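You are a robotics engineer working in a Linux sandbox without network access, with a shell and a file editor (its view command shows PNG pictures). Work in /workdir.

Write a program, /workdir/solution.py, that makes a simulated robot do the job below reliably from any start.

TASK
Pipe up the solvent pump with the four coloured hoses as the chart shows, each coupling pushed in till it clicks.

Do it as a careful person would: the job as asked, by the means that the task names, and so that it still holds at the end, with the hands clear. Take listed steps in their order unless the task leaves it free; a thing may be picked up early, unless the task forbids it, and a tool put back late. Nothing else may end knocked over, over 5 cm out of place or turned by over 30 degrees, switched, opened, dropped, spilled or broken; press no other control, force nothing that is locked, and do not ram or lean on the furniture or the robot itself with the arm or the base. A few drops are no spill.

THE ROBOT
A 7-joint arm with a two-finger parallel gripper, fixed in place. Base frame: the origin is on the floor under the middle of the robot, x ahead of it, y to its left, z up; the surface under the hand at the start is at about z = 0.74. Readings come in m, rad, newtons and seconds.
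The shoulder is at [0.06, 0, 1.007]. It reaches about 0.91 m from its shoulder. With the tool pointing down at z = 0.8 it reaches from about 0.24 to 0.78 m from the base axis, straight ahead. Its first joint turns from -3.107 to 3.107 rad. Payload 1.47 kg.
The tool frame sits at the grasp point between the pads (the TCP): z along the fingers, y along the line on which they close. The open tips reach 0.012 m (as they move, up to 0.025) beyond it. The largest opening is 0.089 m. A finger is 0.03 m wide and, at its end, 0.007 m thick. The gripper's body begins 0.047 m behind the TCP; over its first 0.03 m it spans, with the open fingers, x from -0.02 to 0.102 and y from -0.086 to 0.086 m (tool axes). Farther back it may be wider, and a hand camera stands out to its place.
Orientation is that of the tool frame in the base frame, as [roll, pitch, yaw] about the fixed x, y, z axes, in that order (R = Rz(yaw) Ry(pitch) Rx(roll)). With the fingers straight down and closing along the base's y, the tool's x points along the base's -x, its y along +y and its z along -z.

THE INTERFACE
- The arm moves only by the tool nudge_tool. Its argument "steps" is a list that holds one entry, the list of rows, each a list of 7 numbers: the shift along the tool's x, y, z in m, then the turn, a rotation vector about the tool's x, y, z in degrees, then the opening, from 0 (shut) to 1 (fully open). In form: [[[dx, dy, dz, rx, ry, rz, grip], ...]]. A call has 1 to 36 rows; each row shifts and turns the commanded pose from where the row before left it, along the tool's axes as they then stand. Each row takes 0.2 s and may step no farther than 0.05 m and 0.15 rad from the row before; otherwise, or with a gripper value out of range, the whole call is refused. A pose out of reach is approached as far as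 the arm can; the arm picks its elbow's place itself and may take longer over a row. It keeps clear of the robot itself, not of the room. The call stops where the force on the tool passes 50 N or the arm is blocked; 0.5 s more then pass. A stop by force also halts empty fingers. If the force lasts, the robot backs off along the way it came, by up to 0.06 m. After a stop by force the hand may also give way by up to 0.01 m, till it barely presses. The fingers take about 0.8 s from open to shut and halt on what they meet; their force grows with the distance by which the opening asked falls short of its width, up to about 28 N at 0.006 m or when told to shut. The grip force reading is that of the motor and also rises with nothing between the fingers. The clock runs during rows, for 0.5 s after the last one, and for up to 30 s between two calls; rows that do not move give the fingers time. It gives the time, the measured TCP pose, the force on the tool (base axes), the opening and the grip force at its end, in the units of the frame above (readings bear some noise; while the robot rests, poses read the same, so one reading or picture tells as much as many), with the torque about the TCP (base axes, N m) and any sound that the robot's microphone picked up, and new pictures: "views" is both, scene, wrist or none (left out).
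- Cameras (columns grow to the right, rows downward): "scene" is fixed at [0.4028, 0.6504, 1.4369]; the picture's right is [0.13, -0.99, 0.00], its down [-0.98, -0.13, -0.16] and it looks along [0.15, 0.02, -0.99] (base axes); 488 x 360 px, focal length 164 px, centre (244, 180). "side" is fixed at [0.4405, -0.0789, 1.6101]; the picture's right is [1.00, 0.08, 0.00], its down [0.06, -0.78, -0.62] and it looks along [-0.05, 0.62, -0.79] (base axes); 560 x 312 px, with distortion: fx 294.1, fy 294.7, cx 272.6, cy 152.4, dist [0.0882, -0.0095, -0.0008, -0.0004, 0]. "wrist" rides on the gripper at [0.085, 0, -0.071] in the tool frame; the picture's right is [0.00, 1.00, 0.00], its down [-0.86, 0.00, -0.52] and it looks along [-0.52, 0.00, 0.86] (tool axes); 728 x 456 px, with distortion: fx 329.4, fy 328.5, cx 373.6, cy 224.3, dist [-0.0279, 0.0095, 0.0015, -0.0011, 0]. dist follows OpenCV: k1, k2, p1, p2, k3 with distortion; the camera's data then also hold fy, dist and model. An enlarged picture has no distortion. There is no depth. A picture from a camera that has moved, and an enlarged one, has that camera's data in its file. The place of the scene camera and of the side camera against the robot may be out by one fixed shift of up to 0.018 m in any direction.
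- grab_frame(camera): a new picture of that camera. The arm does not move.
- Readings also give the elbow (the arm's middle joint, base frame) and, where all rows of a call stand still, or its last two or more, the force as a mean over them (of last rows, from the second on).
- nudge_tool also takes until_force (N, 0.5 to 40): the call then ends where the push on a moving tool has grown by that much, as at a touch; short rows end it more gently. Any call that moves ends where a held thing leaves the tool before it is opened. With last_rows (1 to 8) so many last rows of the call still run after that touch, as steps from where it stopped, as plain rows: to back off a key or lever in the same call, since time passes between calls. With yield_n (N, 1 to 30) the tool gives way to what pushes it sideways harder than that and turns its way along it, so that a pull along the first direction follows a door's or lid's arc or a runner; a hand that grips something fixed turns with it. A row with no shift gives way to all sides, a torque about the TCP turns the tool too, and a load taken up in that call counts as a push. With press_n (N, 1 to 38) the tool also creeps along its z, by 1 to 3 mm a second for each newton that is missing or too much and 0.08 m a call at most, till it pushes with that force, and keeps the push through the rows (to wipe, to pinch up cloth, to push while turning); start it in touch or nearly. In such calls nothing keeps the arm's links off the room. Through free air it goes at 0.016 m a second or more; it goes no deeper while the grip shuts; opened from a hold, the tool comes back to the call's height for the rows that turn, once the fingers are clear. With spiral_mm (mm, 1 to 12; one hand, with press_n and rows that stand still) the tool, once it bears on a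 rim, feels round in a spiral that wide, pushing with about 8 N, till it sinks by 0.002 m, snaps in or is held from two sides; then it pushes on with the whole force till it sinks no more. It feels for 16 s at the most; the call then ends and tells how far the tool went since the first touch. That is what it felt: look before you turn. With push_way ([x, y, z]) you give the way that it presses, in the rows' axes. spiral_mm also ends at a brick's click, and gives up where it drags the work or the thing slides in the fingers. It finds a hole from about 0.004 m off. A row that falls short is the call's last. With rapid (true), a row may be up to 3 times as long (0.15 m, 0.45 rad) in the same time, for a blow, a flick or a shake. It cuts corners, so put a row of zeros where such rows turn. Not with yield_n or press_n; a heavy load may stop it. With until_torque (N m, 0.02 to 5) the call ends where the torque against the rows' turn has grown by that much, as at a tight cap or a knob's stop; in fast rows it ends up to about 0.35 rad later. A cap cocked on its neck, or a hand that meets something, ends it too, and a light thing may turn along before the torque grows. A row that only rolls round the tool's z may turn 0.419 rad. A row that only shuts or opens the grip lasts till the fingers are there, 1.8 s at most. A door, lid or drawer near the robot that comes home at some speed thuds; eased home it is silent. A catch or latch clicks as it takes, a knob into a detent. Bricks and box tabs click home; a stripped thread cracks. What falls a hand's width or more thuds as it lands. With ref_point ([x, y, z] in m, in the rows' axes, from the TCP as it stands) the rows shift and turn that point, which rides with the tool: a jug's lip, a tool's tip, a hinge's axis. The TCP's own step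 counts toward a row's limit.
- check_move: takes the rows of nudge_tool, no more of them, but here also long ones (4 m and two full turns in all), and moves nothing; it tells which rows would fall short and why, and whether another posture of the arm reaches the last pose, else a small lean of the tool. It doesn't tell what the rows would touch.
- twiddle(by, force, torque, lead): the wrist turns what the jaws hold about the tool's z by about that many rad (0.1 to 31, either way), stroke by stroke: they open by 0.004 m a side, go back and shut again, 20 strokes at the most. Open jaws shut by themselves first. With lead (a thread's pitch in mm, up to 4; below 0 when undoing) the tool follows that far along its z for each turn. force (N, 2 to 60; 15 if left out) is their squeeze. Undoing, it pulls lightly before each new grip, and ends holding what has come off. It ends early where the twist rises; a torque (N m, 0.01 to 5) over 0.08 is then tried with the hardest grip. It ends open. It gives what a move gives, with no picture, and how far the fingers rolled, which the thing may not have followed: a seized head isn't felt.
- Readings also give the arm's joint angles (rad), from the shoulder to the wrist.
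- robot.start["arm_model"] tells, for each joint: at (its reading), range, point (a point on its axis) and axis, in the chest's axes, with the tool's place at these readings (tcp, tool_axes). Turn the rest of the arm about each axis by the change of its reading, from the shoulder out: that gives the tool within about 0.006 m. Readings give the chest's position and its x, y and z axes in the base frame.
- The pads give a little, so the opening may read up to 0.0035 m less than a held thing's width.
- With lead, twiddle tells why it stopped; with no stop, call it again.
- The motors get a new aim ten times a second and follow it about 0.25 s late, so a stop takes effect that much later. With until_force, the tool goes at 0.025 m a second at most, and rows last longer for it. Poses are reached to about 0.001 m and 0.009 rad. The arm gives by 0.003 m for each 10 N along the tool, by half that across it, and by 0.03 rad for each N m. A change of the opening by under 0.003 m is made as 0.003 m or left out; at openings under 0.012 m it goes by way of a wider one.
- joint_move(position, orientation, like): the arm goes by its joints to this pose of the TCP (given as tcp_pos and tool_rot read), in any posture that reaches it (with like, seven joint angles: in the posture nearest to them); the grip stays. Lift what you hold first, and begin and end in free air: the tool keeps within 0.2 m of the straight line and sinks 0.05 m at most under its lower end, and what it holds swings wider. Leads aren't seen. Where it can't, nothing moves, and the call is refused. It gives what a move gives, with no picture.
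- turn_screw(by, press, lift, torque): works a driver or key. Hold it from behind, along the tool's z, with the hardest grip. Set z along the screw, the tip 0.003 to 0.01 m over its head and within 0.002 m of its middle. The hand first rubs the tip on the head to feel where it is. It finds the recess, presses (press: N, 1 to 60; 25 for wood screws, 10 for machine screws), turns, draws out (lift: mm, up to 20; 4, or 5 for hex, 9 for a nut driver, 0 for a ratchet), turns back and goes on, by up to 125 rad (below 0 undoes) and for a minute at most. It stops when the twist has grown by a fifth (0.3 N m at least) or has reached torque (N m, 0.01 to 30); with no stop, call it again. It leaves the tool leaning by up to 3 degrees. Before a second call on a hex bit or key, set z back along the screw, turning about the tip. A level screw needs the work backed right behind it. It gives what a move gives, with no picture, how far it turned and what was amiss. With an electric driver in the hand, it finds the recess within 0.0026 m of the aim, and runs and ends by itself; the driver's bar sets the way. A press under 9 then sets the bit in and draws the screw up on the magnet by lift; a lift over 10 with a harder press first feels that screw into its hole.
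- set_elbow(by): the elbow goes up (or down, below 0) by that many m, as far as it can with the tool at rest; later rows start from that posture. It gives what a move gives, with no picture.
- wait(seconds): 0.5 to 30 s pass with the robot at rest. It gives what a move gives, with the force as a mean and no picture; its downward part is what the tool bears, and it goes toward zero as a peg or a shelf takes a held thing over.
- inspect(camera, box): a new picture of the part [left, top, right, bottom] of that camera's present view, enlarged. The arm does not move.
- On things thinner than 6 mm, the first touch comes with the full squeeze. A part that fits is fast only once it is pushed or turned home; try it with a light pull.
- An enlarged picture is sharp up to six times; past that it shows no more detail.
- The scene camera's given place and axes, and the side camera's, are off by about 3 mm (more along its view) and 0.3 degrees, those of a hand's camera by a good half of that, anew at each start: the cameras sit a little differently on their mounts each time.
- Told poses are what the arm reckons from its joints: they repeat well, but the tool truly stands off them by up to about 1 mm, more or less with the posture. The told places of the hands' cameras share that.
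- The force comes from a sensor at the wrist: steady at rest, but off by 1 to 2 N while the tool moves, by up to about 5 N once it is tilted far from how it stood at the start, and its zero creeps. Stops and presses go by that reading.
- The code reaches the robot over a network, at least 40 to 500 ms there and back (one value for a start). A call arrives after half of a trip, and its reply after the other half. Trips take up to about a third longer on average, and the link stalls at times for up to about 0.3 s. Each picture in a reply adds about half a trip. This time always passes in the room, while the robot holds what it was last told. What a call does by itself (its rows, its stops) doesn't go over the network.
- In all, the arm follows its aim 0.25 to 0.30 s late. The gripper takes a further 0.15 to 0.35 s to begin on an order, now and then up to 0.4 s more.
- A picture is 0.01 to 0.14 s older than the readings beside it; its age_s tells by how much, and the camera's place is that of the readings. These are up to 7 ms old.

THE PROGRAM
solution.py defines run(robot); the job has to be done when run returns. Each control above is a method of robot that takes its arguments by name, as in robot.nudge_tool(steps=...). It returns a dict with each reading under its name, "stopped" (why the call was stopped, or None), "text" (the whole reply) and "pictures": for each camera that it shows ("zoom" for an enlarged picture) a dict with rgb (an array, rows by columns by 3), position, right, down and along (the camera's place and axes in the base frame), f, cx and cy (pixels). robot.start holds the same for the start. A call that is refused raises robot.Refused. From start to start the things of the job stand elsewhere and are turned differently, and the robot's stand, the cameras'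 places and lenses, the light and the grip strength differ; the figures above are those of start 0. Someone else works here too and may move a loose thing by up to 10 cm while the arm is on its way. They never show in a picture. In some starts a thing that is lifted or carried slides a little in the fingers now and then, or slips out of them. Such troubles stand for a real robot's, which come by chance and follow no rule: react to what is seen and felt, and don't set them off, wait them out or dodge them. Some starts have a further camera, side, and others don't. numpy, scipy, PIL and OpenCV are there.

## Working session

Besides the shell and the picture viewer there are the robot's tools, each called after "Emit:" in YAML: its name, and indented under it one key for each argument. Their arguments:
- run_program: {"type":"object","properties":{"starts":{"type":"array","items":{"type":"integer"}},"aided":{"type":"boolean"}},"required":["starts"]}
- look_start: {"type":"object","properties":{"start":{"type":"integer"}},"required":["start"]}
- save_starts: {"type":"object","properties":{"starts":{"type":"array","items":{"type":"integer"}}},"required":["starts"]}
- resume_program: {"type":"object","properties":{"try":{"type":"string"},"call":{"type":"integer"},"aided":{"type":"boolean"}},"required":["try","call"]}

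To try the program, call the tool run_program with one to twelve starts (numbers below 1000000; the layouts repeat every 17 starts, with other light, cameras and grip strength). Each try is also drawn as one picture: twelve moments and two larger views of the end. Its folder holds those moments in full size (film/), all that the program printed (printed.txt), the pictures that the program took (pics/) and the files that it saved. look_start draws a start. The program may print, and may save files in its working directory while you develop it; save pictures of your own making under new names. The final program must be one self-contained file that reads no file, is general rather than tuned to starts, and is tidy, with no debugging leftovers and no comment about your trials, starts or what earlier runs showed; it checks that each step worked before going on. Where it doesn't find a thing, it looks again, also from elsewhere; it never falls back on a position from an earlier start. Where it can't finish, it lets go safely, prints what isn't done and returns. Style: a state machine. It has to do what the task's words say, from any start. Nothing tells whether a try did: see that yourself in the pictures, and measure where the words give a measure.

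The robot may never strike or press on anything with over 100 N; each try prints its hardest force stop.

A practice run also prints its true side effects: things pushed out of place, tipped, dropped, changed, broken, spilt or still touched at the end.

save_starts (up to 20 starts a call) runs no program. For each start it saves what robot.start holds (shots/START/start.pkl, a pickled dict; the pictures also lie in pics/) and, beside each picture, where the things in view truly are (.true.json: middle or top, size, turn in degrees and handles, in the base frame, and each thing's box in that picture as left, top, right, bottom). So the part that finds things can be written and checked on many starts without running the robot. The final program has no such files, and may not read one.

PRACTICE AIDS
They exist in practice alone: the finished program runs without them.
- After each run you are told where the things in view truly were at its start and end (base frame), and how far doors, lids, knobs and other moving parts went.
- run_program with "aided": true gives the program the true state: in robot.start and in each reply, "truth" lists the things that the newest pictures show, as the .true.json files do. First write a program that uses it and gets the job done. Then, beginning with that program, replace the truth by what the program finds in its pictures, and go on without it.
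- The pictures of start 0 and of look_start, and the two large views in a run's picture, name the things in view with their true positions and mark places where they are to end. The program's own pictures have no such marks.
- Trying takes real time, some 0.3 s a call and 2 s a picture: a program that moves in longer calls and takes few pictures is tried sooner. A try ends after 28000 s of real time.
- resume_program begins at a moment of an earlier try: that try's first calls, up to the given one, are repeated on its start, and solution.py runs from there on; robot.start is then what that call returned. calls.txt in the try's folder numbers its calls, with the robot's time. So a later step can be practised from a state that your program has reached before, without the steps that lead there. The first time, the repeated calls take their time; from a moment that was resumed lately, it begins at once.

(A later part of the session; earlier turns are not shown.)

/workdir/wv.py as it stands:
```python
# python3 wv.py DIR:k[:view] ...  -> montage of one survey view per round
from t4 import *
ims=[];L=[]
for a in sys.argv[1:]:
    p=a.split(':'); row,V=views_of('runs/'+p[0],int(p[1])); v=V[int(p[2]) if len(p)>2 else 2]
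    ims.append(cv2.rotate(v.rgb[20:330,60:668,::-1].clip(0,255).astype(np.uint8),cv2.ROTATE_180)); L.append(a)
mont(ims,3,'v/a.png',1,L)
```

```bash
cd /workdir; Q=1 python3 sm.py runs/040_start{299,304,305,308}| cut -c1-170; python3 sm.py runs/040_start{315,332,349,366} 6 30 | cut -c1-190
```

```text
== runs/040_start299
#1@31 fetch green o4.4 z25.7 [-55,218,25]>[-205,-160]
#8@396 fetch yellow o4.4 z26.2 [-177,-52,25]>[-225,-130]
#11@555
== runs/040_start304
#1@24 fetch green o4.4 z26.8 [-54,185,25]>[-225,0]
#3@109 pull red[-77,-89,9]h26p-1 grasp green[-154,-94,9]h-47p-7>4 z28.0 OK15N
#5@202 pull red[-77,-89,9]h26p-2 grasp yellow[-26,-156,8]h-14p1>2 z26.9 OK14N
#7@310 pull red[-83,-89,9]h31p-0 o4.8 z26.4 [-138,-121,26]>[-185,-131]
#8@340 pull red[-150,-81,10]h59p-0 o4.4 z26.9 [-178,-125,27]>[-162,-127]
#12@513
== runs/040_start305
#2@91 grasp yellow[-120,-64,9]h-47p-5>5 z27.9 ALIGNFAIL
#3@139 pull yellow[-43,-57,8]h-18p3 o4.0 z26.9 [-130,-25,25]>[-143,-24]
#7@340 fetch red o4.0 z26.7 [-90,-39,25]>[-195,-90] !351:4N
#8@365 fetch red o4.0 z32.5 [-150,-32,34]>[-195,-90]
#13@581
== runs/040_start308
#1@31 fetch green o4.5 z26.3 [-116,337,25]>[-195,-180]
#6@270 fetch red o4.5 z26.2 [-179,135,25]>[-185,-190] !282:1N(: the held thing left the tool; t)
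#9@417 fetch green o4.5 z26.3 [-158,-56,25]>[-195,190]
#12@576
== runs/040_start315
#6@221 fetch green o19.6 z85.1 [-218,82,25]>[-225,-240] MISS
#7@253 fetch yellow o3.9 z130.8 [74,-159,132]>[-100,-10]
#8@290 fetch green o20.0 z111.9 [-224,108,25]>[-225,-240] MISS
#9@320 grasp yellow[-96,-27,8]h-30p-0>5 z26.1 OK16N
#10@381 grasp yellow[-83,-20,8]h21p0>2 z25.9 OK15N
#11@447 grasp blue[-47,180,7]h10p1>3 z26.8 no35Nd10.4 OK16N
#12@531 grasp blue[-71,145,8]h25p0>0 z30.5 OK15N
#13@582 grasp green[-73,105,7]h26p-0>4 z26.2 no34Nd9.0 OK17N
#14@670 grasp green[-13,-37,30]h0p3>4 z83.2 FAIL sh [0.97 0.92] open 0.0223
#15@696 grasp yellow[-12,-94,30]h3p1>5 z48.5 <pop> OK14N
#16@744 grasp green[-13,-37,30]h-0p4>4 z82.2 FAIL sh [0.69 0.89] open 0.0324
#17@769 grasp green[-146,109,7]h60p-5>1 z26.0 !781:7N carry->let_go
#18@806 grasp green[-149,110,10]h23p-13>1 z29.5 !821:7N carry->let_go
#19@839 grasp green[-14,-37,32]h0p2>4 z83.3 FAIL sh [0.9  0.87] open 0.0324
#20@865 fetch green o3.9 z27.8 [-163,-33,29]>[-225,-120] <pop>
#21@897 grasp green[-107,-79,11]h-64p-20>1 z31.0 OK15N
#22@969 pull green[-21,-52,7]h-1p2 o3.9 z25.8 [-74,-41,25]>[-108,8]
#23@1000
== runs/040_start332
#6@201 fetch yellow o4.1 z130.3 [74,-159,131]>[-90,0]
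#7@240 grasp yellow[-81,-23,9]h-31p-2>5 z28.3 OK16N
#8@294 grasp yellow[-88,-26,9]h17p2>2 z26.1 OK16N
#9@353 grasp blue[-50,167,8]h-4p1>3 z26.2 OK16N
#10@399 grasp blue[-12,14,31]h-1p2>3 z84.2 FAIL sh [1. 1.] open 0.0224
#11@431 grasp blue[-13,15,31]h-2p1>3 z84.7 FAIL sh [1. 1.] open 0.0216
#12@453 grasp blue[-93,153,8]h34p3>0 z26.3 !477:6N carry->let_go
#13@495 grasp blue[-99,153,10]h-10p-6>0 z28.2 !515:5N carry->let_go
#14@536 grasp green[-71,110,8]h27p2>4 z26.3 OK15N !571:4N
#15@584 grasp green[-13,-38,31]h-1p3>4 z84.3 FAIL sh [0.82 1.  ] open 0.0267
#16@606 grasp green[-171,102,10]h68p-8>1 z39.7 FAIL sh [0.97 1.  ] open 0.0316
#17@634 grasp green[-171,102,9]h68p-7>1 z39.2 FAIL sh [0.92 1.  ] open 0.0219
#18@662 fetch green o20.0 z49.3 [-205,10,25]>[-209,10] MISS
#19@694 fetch green o4.3 z26.4 [-201,25,25]>[-209,10] !710:6N
#20@728 fetch green o4.3 z26.2 [-209,-24,25]>[-209,10] !741:8N
#21@759 grasp green[-18,-39,30]h4p8>4 z83.3 FAIL sh [0.81 0.91] open 0.0224
#22@785 grasp blue[-106,192,10]h-5p-13>0 z28.6 <pop> OK16N
#23@843
== runs/040_start349
#6@217 fetch yellow o4.0 z130.9 [75,-158,132]>[-110,-10]
#7@258 grasp yellow[-105,-27,9]h-30p2>5 z27.4 OK15N
#8@318 grasp yellow[-85,-30,8]h9p2>2 z26.3 OK17N
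#9@371 grasp blue[-46,186,8]h7p-0>3 z27.2 no36Nd9.9 no10Nd-0.9 no10Nd-1.2 OK14N
#10@459 grasp blue[-81,157,8]h32p1>0 z26.5 OK14N
#11@509 grasp green[-72,110,8]h28p1>4 z26.3 OK31N !552:5N !554:3N
#12@570 grasp green[-14,-37,30]h3p1>4 z84.4 FAIL sh [1. 1.] open 0.022
#13@596 grasp yellow[-13,-94,30]h3p4>5 z48.3 <pop> OK15N
#14@648 grasp green[-14,-37,30]h4p0>4 z85.0 FAIL sh [1. 1.] open 0.022
#15@673 grasp green[-157,107,8]h64p-2>1 z26.5 !685:5N carry->let_go
#16@710 grasp green[-156,106,11]h26p-11>1 z28.9 <pop> OK14N
#17@764 pull green[-22,-51,8]h-6p4 o4.0 z26.7 [-75,-37,25]>[-110,7]
#18@795 grasp yellow[-13,85,30]h3p1>2 z53.9 <pop> OK14N
#19@847 grasp green[-46,-28,8]h-8p4>4 z26.8 OK18N !891:5N !893:5N
#20@905
== runs/040_start366
#6@241 fetch blue o4.4 z25.9 [-192,-55,25]>[-225,-240]
#7@268 fetch yellow o4.4 z133.5 [74,-158,132]>[-130,0]
#8@299 grasp yellow[-124,-11,8]h-27p1>5 z27.2 OK16N
#9@357 grasp yellow[-77,-17,7]h14p1>2 z26.1 OK15N
#10@409 grasp green[-95,157,8]h8p2>4 !419:3N z26.0 no34Nd9.3 OK19N
#11@504 grasp green[-83,107,8]h30p1>1 z26.3 OK15N
#12@554 grasp blue[-90,-307,7]h-5p1>3 z26.2 OK16N
#13@611 grasp blue[-128,160,8]h50p-0>0 z26.0 OK13N
#14@661 grasp blue[-13,15,29]h-1p1>3 z84.4 FAIL sh [1. 1.] open 0.0273
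#15@683 grasp blue[-13,15,30]h-1p4>3 z84.4 FAIL sh [1. 1.] open 0.022
#16@715 grasp blue[-12,16,30]h-1p6>3 z85.4 FAIL sh [0.97 1.  ] open 0.022
#17@745 grasp blue[-12,16,30]h-1p5>3 !757:6N z61.6 FAIL sh [0.97 1.  ] open 0.0224
#18@778 grasp blue[-12,16,30]h-2p9>3 z83.6 FAIL sh [1. 1.] open 0.0224
#19@810 grasp blue[-12,16,30]h-2p8>3 z83.5 FAIL sh [0.97 1.  ] open 0.0216
#20@842 grasp blue[-12,16,30]h-2p9>3 z82.7 FAIL sh [1. 1.] open 0.0317
#21@874 grasp blue[-12,16,30]h-2p8>3 !886:7N z60.1 FAIL sh [1. 1.] open 0.0224
#22@909 grasp blue[-12,16,30]h-2p10>3 z83.4 FAIL sh [0.97 1.  ] open 0.0268
#23@939
```

```bash
cd /workdir && python3 wv.py 040_start315:9 040_start332:9 040_start349:9 040_start366:9 040_start349:20 040_start366:22 040_start315:22 040_start332:20 040_start305:11
```

```text
(no output)
```

View /workdir/v/a.png

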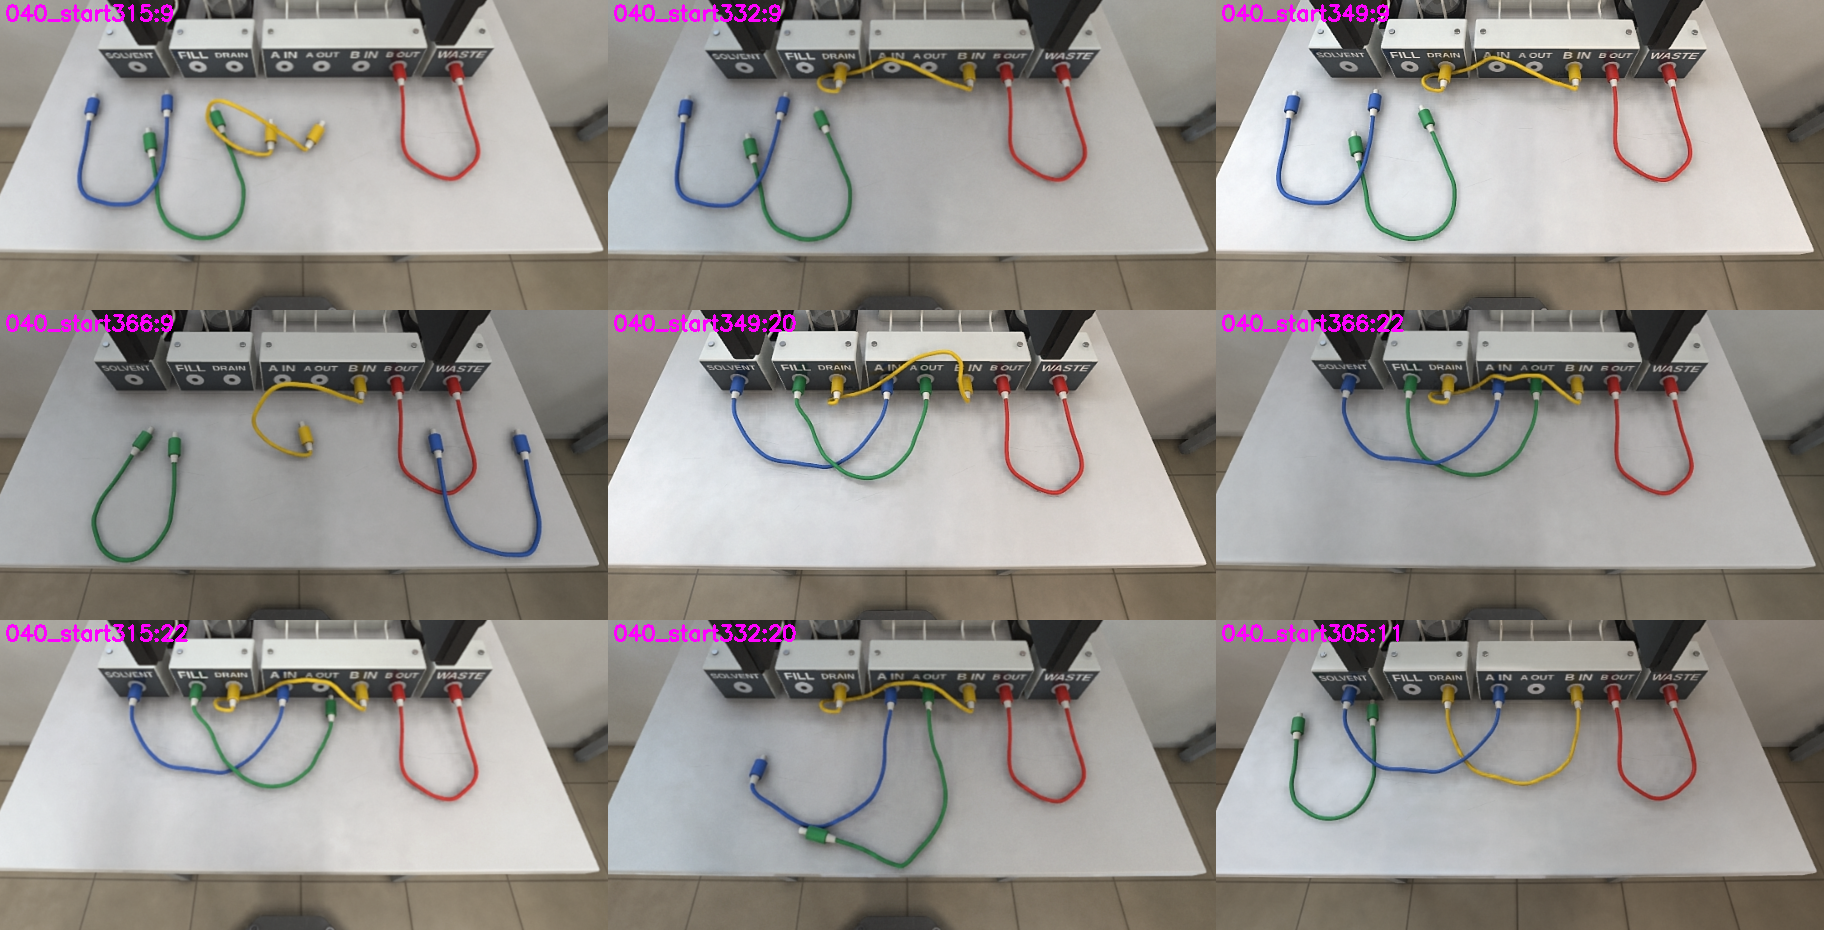

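```bash
cd /workdir && for s in 315 332 349 366; do echo == $s; grep -a "survey" runs/040_start$s/log.txt | sed 's/.*survey: \(#[0-9]*\).*gaps/\1/; s/shows.*//; s/, 6: .*//' | sed -n '10,16p' | tr '\n' ' '; echo; done; grep -a "try_seat" runs/040_start{315,332,349,366}/log.txt | sed 's/.*try_seat://' | tr '\n' ';'; echo; sed -n 1,200p parts/p1_view.py | grep -n "def only" -A14;  grep -n "def fit_outline" -A42 parts/p1_view.py
```

```text
== 315
#10 {5: 0.0 #11 {2: 0.9, 5: -0.1 #12 {2: 0.8, 3: -0.3, 5: -0.2 #13 {0: 0.0, 2: 0.7, 3: -0.2, 5: -0.2 #14 {0: 0.2, 2: 1.1, 3: 0.6, 4: 1.7, 5: 0.8 #15 {0: 0.0, 2: 0.9, 3: 0.1, 5: 1.6 #16 {0: -0.1, 2: 1.0, 3: 0.7, 5: -0.2 
== 332
#10 {2: 0.5, 3: 2.1, 5: -0.1 #11 {2: 0.6, 5: 0.4 #12 {2: 0.5, 5: 0.4 #13 {2: 0.6, 5: 0.4 #14 {2: 0.6, 5: 0.4 #15 {2: 0.6, 4: 1.6, 5: 0.2 #16 {2: 0.7, 5: 1.3 
== 349
#10 {2: 0.8, 3: 0.0, 5: -0.4 #11 {0: -0.3, 2: 0.9, 3: -0.1, 5: -0.5 #12 {0: -0.2, 2: 1.3, 3: -0.0, 4: 2.0, 5: 0.4 #13 {0: -0.3, 2: 1.3, 3: -0.1, 5: 1.9 #14 {0: -0.3, 2: 1.5, 3: 0.3, 5: -0.3 #15 {0: -0.2, 2: 1.4, 3: 0.2, 5: 0.2 #16 {0: -0.2, 2: 1.4, 3: 0.2, 5: 0.2 
== 366
#10 {2: 0.3, 5: -0.1 #11 {2: 0.4, 4: 0.6, 5: 0.9 #12 {1: -0.1, 2: 0.6, 4: 0.7, 5: 0.9 #13 {1: -0.2, 2: 0.3, 3: 1.5, 4: 0.7, 5: 0.3 #14 {0: 0.0, 1: -0.1, 2: 0.3, 3: 1.6, 4: 0.5, 5: 0.4 #15 {0: 0.1, 1: -0.0, 2: 0.5, 4: 0.7, 5: 1.1 #16 {0: -0.0, 1: -0.0, 2: 0.4, 4: 0.7, 5: 1.1 
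runs/040_start315/log.txt:[87 t181 r232] push: snap 4.3/3(-1,-2) 5.5/4(-0,0) 6.4/6(-1,-0) 7.9/7(-1,2) 8.4/10(-1,1) 9.4/13(-1,-0) 13.3/13(-1,2) off [-0.4  0.8] -> try_seat; -0.1/-3 0.2/9 0.0/0 ok;runs/040_start315/log.txt:[137 t268 r333] push: snap 1.7/2(-2,-0) 3.0/3(-1,1) 3.8/6(-2,-1) 5.8/7(-2,-0) 6.3/8(-2,0) 6.7/11(-1,2) 7.3/14(-2,1) 11.8/11(-1,2) off [1.4 0.6] -> try_seat; 0.0/-2 0.1/8 0.0/0 ok;runs/040_start315/log.txt:[361 t766 r897] push: snap 0.8/2(-1,2) 2.0/4(-1,2) 3.2/6(-1,1) 4.8/7(-1,1) 5.7/10(-2,-1) 6.2/13(-1,0) 6.9/16(-1,-0) 10.7/11(1,3) off [0.6 1.6] -> try_seat; -0.0/-6 0.1/8 0.0/0 ok;runs/040_start315/log.txt:[417 t889 r1043] push: snap 2.0/4(-2,-1) 3.7/5(-2,0) 5.6/5(-0,0) 6.1/8(-0,1) 7.0/11(-0,0) 7.5/15(-1,0) 10.8/13(-1,1) off [0.7 1.8] -> try_seat; -0.2/-5 0.1/11 0.0/0 ok;runs/040_start315/log.txt:[511 t1071 r1260] push: snap 2.4/3(-0,-2) 3.8/4(-1,0) 4.9/6(-1,-0) 6.7/7(-1,1) 7.2/10(-0,-1) 7.9/13(1,-1) 8.4/16(1,-1) 12.4/12(-0,3) off [0.  1.2] -> try_seat; 0.0/-4 0.1/10 0.0/0 ok;runs/040_start315/log.txt:[562 t1174 r1370] push: snap 2.3/2(0,-1) 3.1/3(0,1) 4.2/6(0,-0) 6.0/7(1,-1) 6.5/10(-0,-0) 6.8/11(-1,2) 7.7/15(0,0) 11.7/11(-0,2) off [0.1 0.3] -> try_seat; -0.1/-4 0.1/6 0.0/0 ok;runs/040_start315/log.txt:[648 t1344 r1666] push: snap 1.3/2(-1,-0) 3.0/5(0,0) 4.0/6(1,1) 5.6/7(0,1) 6.2/9(0,2) 7.0/13(-1,1) 7.6/17(-0,-0) 10.4/15(1,2) off [0.  0.6] -> try_seat; 0.0/-5 0.1/10 0.0/0 ok;runs/040_start315/log.txt:[728 t1505 r1896] push: snap 1.1/1(-1,1) 2.5/3(-1,1) 3.5/6(-1,0) 5.4/5(-1,0) 6.0/8(-1,1) 6.7/12(-2,-1) 6.9/14(-1,1) 11.3/10(1,3) off [-0.5  0.8] -> try_seat; -0.1/-4 0.1/9 0.0/0 ok;runs/040_start315/log.txt:[938 t2022 r2589] push: snap 0.4/2(-0,1) 2.2/4(-0,1) 3.1/6(0,-0) 4.8/7(1,-0) 5.4/10(1,0) 5.9/11(-0,2) 6.7/15(0,-0) 10.8/10(0,3) off [0.3 1.7] -> try_seat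; -0.1/-3 0.0/9 0.0/0 ok;runs/040_start332/log.txt:[79 t183 r238] push: snap 1.0/3(-1,-3) 2.9/4(-1,-2) 3.8/5(-0,-0) 5.2/5(1,2) 6.2/8(-0,0) 6.8/11(-1,-1) 7.3/14(-0,-2) 11.7/10(0,2) off [0.8 2. ] -> try_seat; -0.1/-4 0.1/7 0.0/0 ok;runs/040_start332/log.txt:[124 t275 r345] push: snap 0.3/2(-1,-1) 1.9/5(-1,0) 2.6/7(-1,0) 4.2/7(-1,0) 5.0/10(-1,0) 5.3/12(-1,-0) 5.7/14(-1,1) 10.0/11(1,3) off [1.  0.9] -> try_seat; -0.1/-4 0.1/7 0.0/0 ok;runs/040_start332/log.txt:[278 t705 r830] push: snap 1.1/3(-1,-2) 2.1/4(-0,0) 4.6/5(-1,-0) 4.9/6(0,1) 5.4/10(-1,-1) 6.3/12(-1,-1) 7.2/16(-2,-2) 10.6/11(0,4) off [1.4 1.5] -> try_seat; -0.1/-5 0.1/7 0.0/0 ok;runs/040_start332/log.txt:[329 t839 r987] push: snap 0.7/2(-2,-0) 2.3/5(-2,1) 4.3/6(-1,0) 5.1/9(-1,-0) 5.9/12(-1,1) 6.5/16(-1,-1) 9.8/12(-0,2) off [0.4 0.1] -> try_seat; -0.4/-3 0.1/12 0.0/0 ok;runs/040_start332/log.txt:[383 t986 r1139] push: snap 1.9/3(-1,-2) 2.9/4(-0,1) 3.9/7(-1,-1) 5.6/6(-0,1) 6.4/10(-1,-0) 7.0/13(-1,1) 7.7/16(-1,-1) 10.0/16(-1,2) off [0.2 1.5] -> try_seat; -0.1/-6 0.1/9 0.0/0 ok;runs/040_start332/log.txt:[566 t1486 r1749] push: snap 1.4/3(-1,-2) 3.2/4(-0,-1) 3.9/6(-1,-0) 5.7/6(0,2) 6.5/10(0,0) 7.2/13(-1,-1) 7.6/15(-1,-0) 10.2/15(-1,1) off [-0.9  0.1] -> try_seat; -0.1/-5 0.1/8 0.0/0 ok;runs/040_start332/log.txt:[820 t2148 r2511] push: snap 1.6/2(1,0) 2.2/3(1,1) 3.6/6(2,-0) 5.4/5(0,2) 5.9/8(1,0) 6.6/11(2,-1) 7.0/14(0,-0) 7.6/16(0,0) 11.5/13(0,2) off [-0.5  0.7] -> try_seat; -0.0/-4 0.1/9 0.0/0 ok;runs/040_start349/log.txt:[83 t168 r222] push: snap -0.5/4(-1,-3) 0.9/4(-1,-0) 2.0/6(-1,-1) 3.7/6(-1,1) 4.5/9(-1,0) 5.1/12(-1,-1) 5.7/15(-1,1) 9.7/12(-1,1) off [0. 1.] -> try_seat; -0.2/-4 0.1/8 0.0/0 ok;runs/040_start349/log.txt:[133 t257 r326] push: snap -0.4/3(-1,-1) 1.4/4(-1,0) 2.3/6(-1,-0) 4.2/7(-2,-1) 4.9/9(-2,0) 5.1/10(0,2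) 5.8/14(-1,1) 10.1/10(0,3) off [1.3 1.8] -> try_seat; -0.1/-4 0.1/7 0.0/0 ok;runs/040_start349/log.txt:[298 t639 r795] push: snap 0.7/2(-1,-2) 1.5/4(0,-0) 2.5/6(-0,-1) 4.1/6(-0,2) 4.8/9(-1,-0) 5.5/11(-1,1) 6.2/15(-2,-1) 10.0/10(0,4) off [0.5 1.4] -> try_seat; 0.0/-7 0.0/7 0.0/0 ok;runs/040_start349/log.txt:[355 t766 r938] push: snap 1.8/4(-0,-3) 3.1/4(-0,-2) 4.3/7(-0,-1) 6.1/8(-1,-1) 6.6/11(-0,0) 7.2/14(-1,1) 10.1/13(-0,1) 10.5/17(-1,1) off [1.2 0.5] -> try_seat; -0.4/-6 0.1/10 0.0/0 ok;runs/040_start349/log.txt:[439 t930 r1148] push: snap 0.4/3(-1,-0) 1.7/6(0,-1) 3.3/6(-0,0) 3.7/8(-1,1) 4.7/11(1,-0) 5.2/14(0,-0) 9.7/10(-1,3) off [ 0.6 -0.7] -> try_seat; -0.1/-8 0.0/7 0.0/0 ok;runs/040_start349/log.txt:[489 t1028 r1250] push: snap 1.6/2(-1,-1) 2.2/3(0,0) 3.3/6(-0,-1) 5.1/6(-1,1) 5.6/9(-1,1) 6.7/13(2,-2) 6.9/14(1,0) 11.1/9(-1,4) off [0.  0.7] -> try_seat; 0.0/-6 0.1/5 0.0/0 ok;runs/040_start349/log.txt:[546 t1162 r1424] push: snap 3.3/2(-1,-1) 4.5/4(-1,-1) 5.8/6(-0,-0) 7.7/7(-0,0) 8.2/10(0,1) 9.0/14(0,-1) 9.4/16(0,-0) 11.2/16(0,1) 11.5/22(2,-0) 11.6/27(1,-2) 11.9/31(1,-1) off [1. 1.] -> try_seat; -0.1/-4 0.1/10 0.0/0 ok;runs/040_start349/log.txt:[628 t1332 r1674] push: snap 0.7/4(-1,-2) 2.7/4(-0,-0) 3.3/6(-0,-1) 5.4/6(-0,0) 5.9/10(-1,-1) 6.3/12(-1,1) 7.3/15(-2,-1) 11.1/10(0,4) off [0.2 0.8] -> try_seat; -0.1/-4 0.1/8 0.0/0 ok;runs/040_start349/log.txt:[744 t1609 r2069] push: snap 1.3/3(-0,-2) 2.3/5(1,-2) 3.1/6(0,-1) 4.7/7(-1,1) 5.4/10(1,-1) 5.9/12(1,0) 6.1/14(0,0) 10.5/10(-1,4) off [0.7 1.7] -> try_seat; -0.0/-5 0.1/8 0.0/0 ok;runs/040_start349/log.txt:[820 t1770 r2277] push: snap 2.1/2(1,0) 3.4/5(1,-0) 5.4/5(-0,0) 5.9/8(-0,0) 6.7/12(-0,-1) 7.0/14(1,0) 11.1/10(-1,3) off [-0.9  1.3] -> try_seat; -0.2/-4 0.2/8 0.0/0 ok;runs/040_start349/log.txt:[885 t1874 r2416] push: snap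 1.0/4(-3,-2) 2.5/5(-3,-1) 3.7/6(-2,-1) 5.2/6(-1,2) 5.8/10(-2,-0) 6.5/13(-1,-1) 7.6/16(-1,-1) 9.5/14(1,3) 9.8/18(-0,1) off [-0.4  1.3] -> try_seat; -0.1/-5 0.0/9 0.0/0 ok;runs/040_start366/log.txt:[119 t268 r313] push: snap 1.3/1(-1,0) 2.9/4(-2,1) 4.8/5(-1,1) 5.4/7(-0,1) 6.1/10(-1,-0) 6.5/13(-1,1) 7.3/15(-1,1) 11.2/12(-1,4) off [-0.7  0.6] -> try_seat; -0.1/-3 0.1/8 0.0/0 ok;runs/040_start366/log.txt:[174 t380 r447] push: snap 0.3/4(-1,-2) 1.6/4(0,0) 3.8/6(-1,-0) 4.3/8(-1,0) 4.9/11(-0,-0) 5.4/13(-1,-1) 6.1/16(-1,0) 9.6/13(-0,2) off [0.2 0.9] -> try_seat; -0.1/-3 0.2/8 0.0/0 ok;runs/040_start366/log.txt:[337 t811 r937] push: snap 2.1/2(0,-1) 3.5/5(-1,-2) 4.2/7(-1,-0) 6.1/7(-0,-1) 6.5/10(-0,1) 7.4/13(-2,-1) 7.9/16(-0,0) 11.9/12(0,2) off [0.8 0. ] -> try_seat; -0.1/-5 0.1/6 0.0/0 ok;runs/040_start366/log.txt:[393 t945 r1092] push: snap 2.3/3(-0,-2) 3.7/5(-1,-2) 5.5/6(0,-1) 6.3/9(-0,-2) 6.8/13(-1,-1) 7.6/15(-1,-0) 11.0/11(1,2) off [0.4 0.3] -> try_seat; -0.4/-6 0.2/10 0.0/0 ok;runs/040_start366/log.txt:[478 t1126 r1322] push: snap 1.8/2(1,-0) 2.7/4(-0,-0) 3.0/5(-0,2) 5.2/7(0,1) 5.6/9(-0,2) 6.3/12(0,0) 7.1/17(1,-2) 7.8/19(1,-1) 7.8/19(0,2) 9.0/13(-0,6) 9.4/13(-0,4) 11.1/17(0,1) off [-0.4  1.7] -> try_seat; 0.0/-6 0.1/9 0.0/0 ok;runs/040_start366/log.txt:[534 t1242 r1453] push: snap -0.0/4(1,-3) 2.2/4(0,-1) 3.0/6(0,-1) 4.5/6(0,1) 5.5/9(1,-0) 6.0/12(-0,0) 6.5/15(1,-1) 10.5/10(-1,3) off [0.  0.4] -> try_seat; -0.1/-4 0.1/9 0.0/0 ok;runs/040_start366/log.txt:[587 t1386 r1651] push: snap 1.3/4(-2,-2) 2.7/6(-2,-1) 4.1/6(-1,-1) 4.6/8(-1,1) 5.5/12(-1,-1) 6.3/16(-1,0) 8.9/13(0,2) off [0.4 1.3] -> try_seat; -0.1/-8 0.1/8 0.0/0 ok;runs/040_start366/log.txt:[635 t1496 r1795] push: snap 0.4/3(-0,-0) 1.9/5(-0,0) 3.5/6(0,1) 4.7/10(0,-1) 5.4/13(1,0) 9.4/8(0,2) off [ 0.  -0.1] -> try_seat; -0.1/-6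 0.2/12 0.0/0 ok;
55:    def only(self, colour):
56-        """The same view with the hoses of the other colours marked as hiding what is behind them."""
57-        view = copy(self)
58-        view.open = self.open * ~np.any([self.mask(other) for other in HUES if other != colour], axis=0)
59-        return view
60-
61-    def tint(self, colour):
62-        """How much of that colour each pixel holds, in grey levels."""
63-        red, green, blue = self.rgb.transpose(2, 0, 1)
64-        a, b = red - (green + blue) / 2, (green - blue) * 0.866
65-        cos, sin = np.cos(np.radians(HUES[colour])), np.sin(np.radians(HUES[colour]))
66-        return np.maximum(a * cos + b * sin - 1.5 * np.abs(b * cos - a * sin), 0).astype(np.float32)
67-
68-    def mask(self, colour):
69-        if colour not in self.masks:
100:def fit_outline(outline, guess, spread, looks, reaches):
101-    """Fit a shape to the edges in the looks (view, image), searching less far each round.
102-
103-    outline(values, view) gives points, tangents, outward directions and which points show. spread tells how far
104-    each value may be off the guess. Returns the values and, for each look, the share of the outline that matched.
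105-    """
106-    guess, spread = np.array(guess, float), np.array(spread, float)
107-    values = guess
108-    for reach in reaches:
109-        edges = []
110-        for view, image in looks:
111-            points, tangents, outward, shown = outline(values, view)
112-            pixels, normals, fall = find_edges(view, image, points, tangents, outward, reach)
113-            shown = shown & np.isfinite(fall)
114-            usual = np.percentile(fall[shown], 80) + 1.0 if shown.any() else 1.0
115-            edges.append((view, pixels, normals, np.where(shown, np.clip(4 * fall / usual - 0.4, 0, 1), 0), shown))
116-
117-        def misses(trial):
118-            return [np.sum((view.project(outline(trial, view)[0]) - pixels) * normals, axis=1)
119-                    for view, pixels, normals, _, _ in edges]
120-
121-        def residuals(scaled):
122-            return np.concatenate([miss * edge[3] for miss, edge in zip(misses(guess + scaled * spread), edges)]
123-                                  + [2 * scaled])
124-
125-        solution = least_squares(residuals, (values - guess) / spread, loss="cauchy" if reach == reaches[-1]
126-                                 else "soft_l1", f_scale=1.5, max_nfev=15)
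127-        values = guess + solution.x * spread
128-    return values, [np.sum((np.abs(miss) < 1.5) & (edge[3] > 0.3)) / max(edge[4].sum(), 0.3 * len(miss))
129-                    for miss, edge in zip(misses(values), edges)]
130-
131-
132-def finger_outline(opening):
133-    """Straight edges of the fully open fingertips in tool axes: points, tangents and directions into the finger."""
134-    points, tangents, inward = [], [], []
135-    for side in (1, -1):
136-        for start, end, way in FINGER_EDGES:
137-            start, end, way = (np.array(item) * [1, side, 1] for item in (start, end, way))
138-            points += list(np.linspace(start, end, 10) + [0, side * opening / 2, 0])
139-            tangents += [(end - start) / np.linalg.norm(end - start)] * 10
140-            inward += [way] * 10
141-    return np.array(points), np.array(tangents), np.array(inward, float)
142-
```

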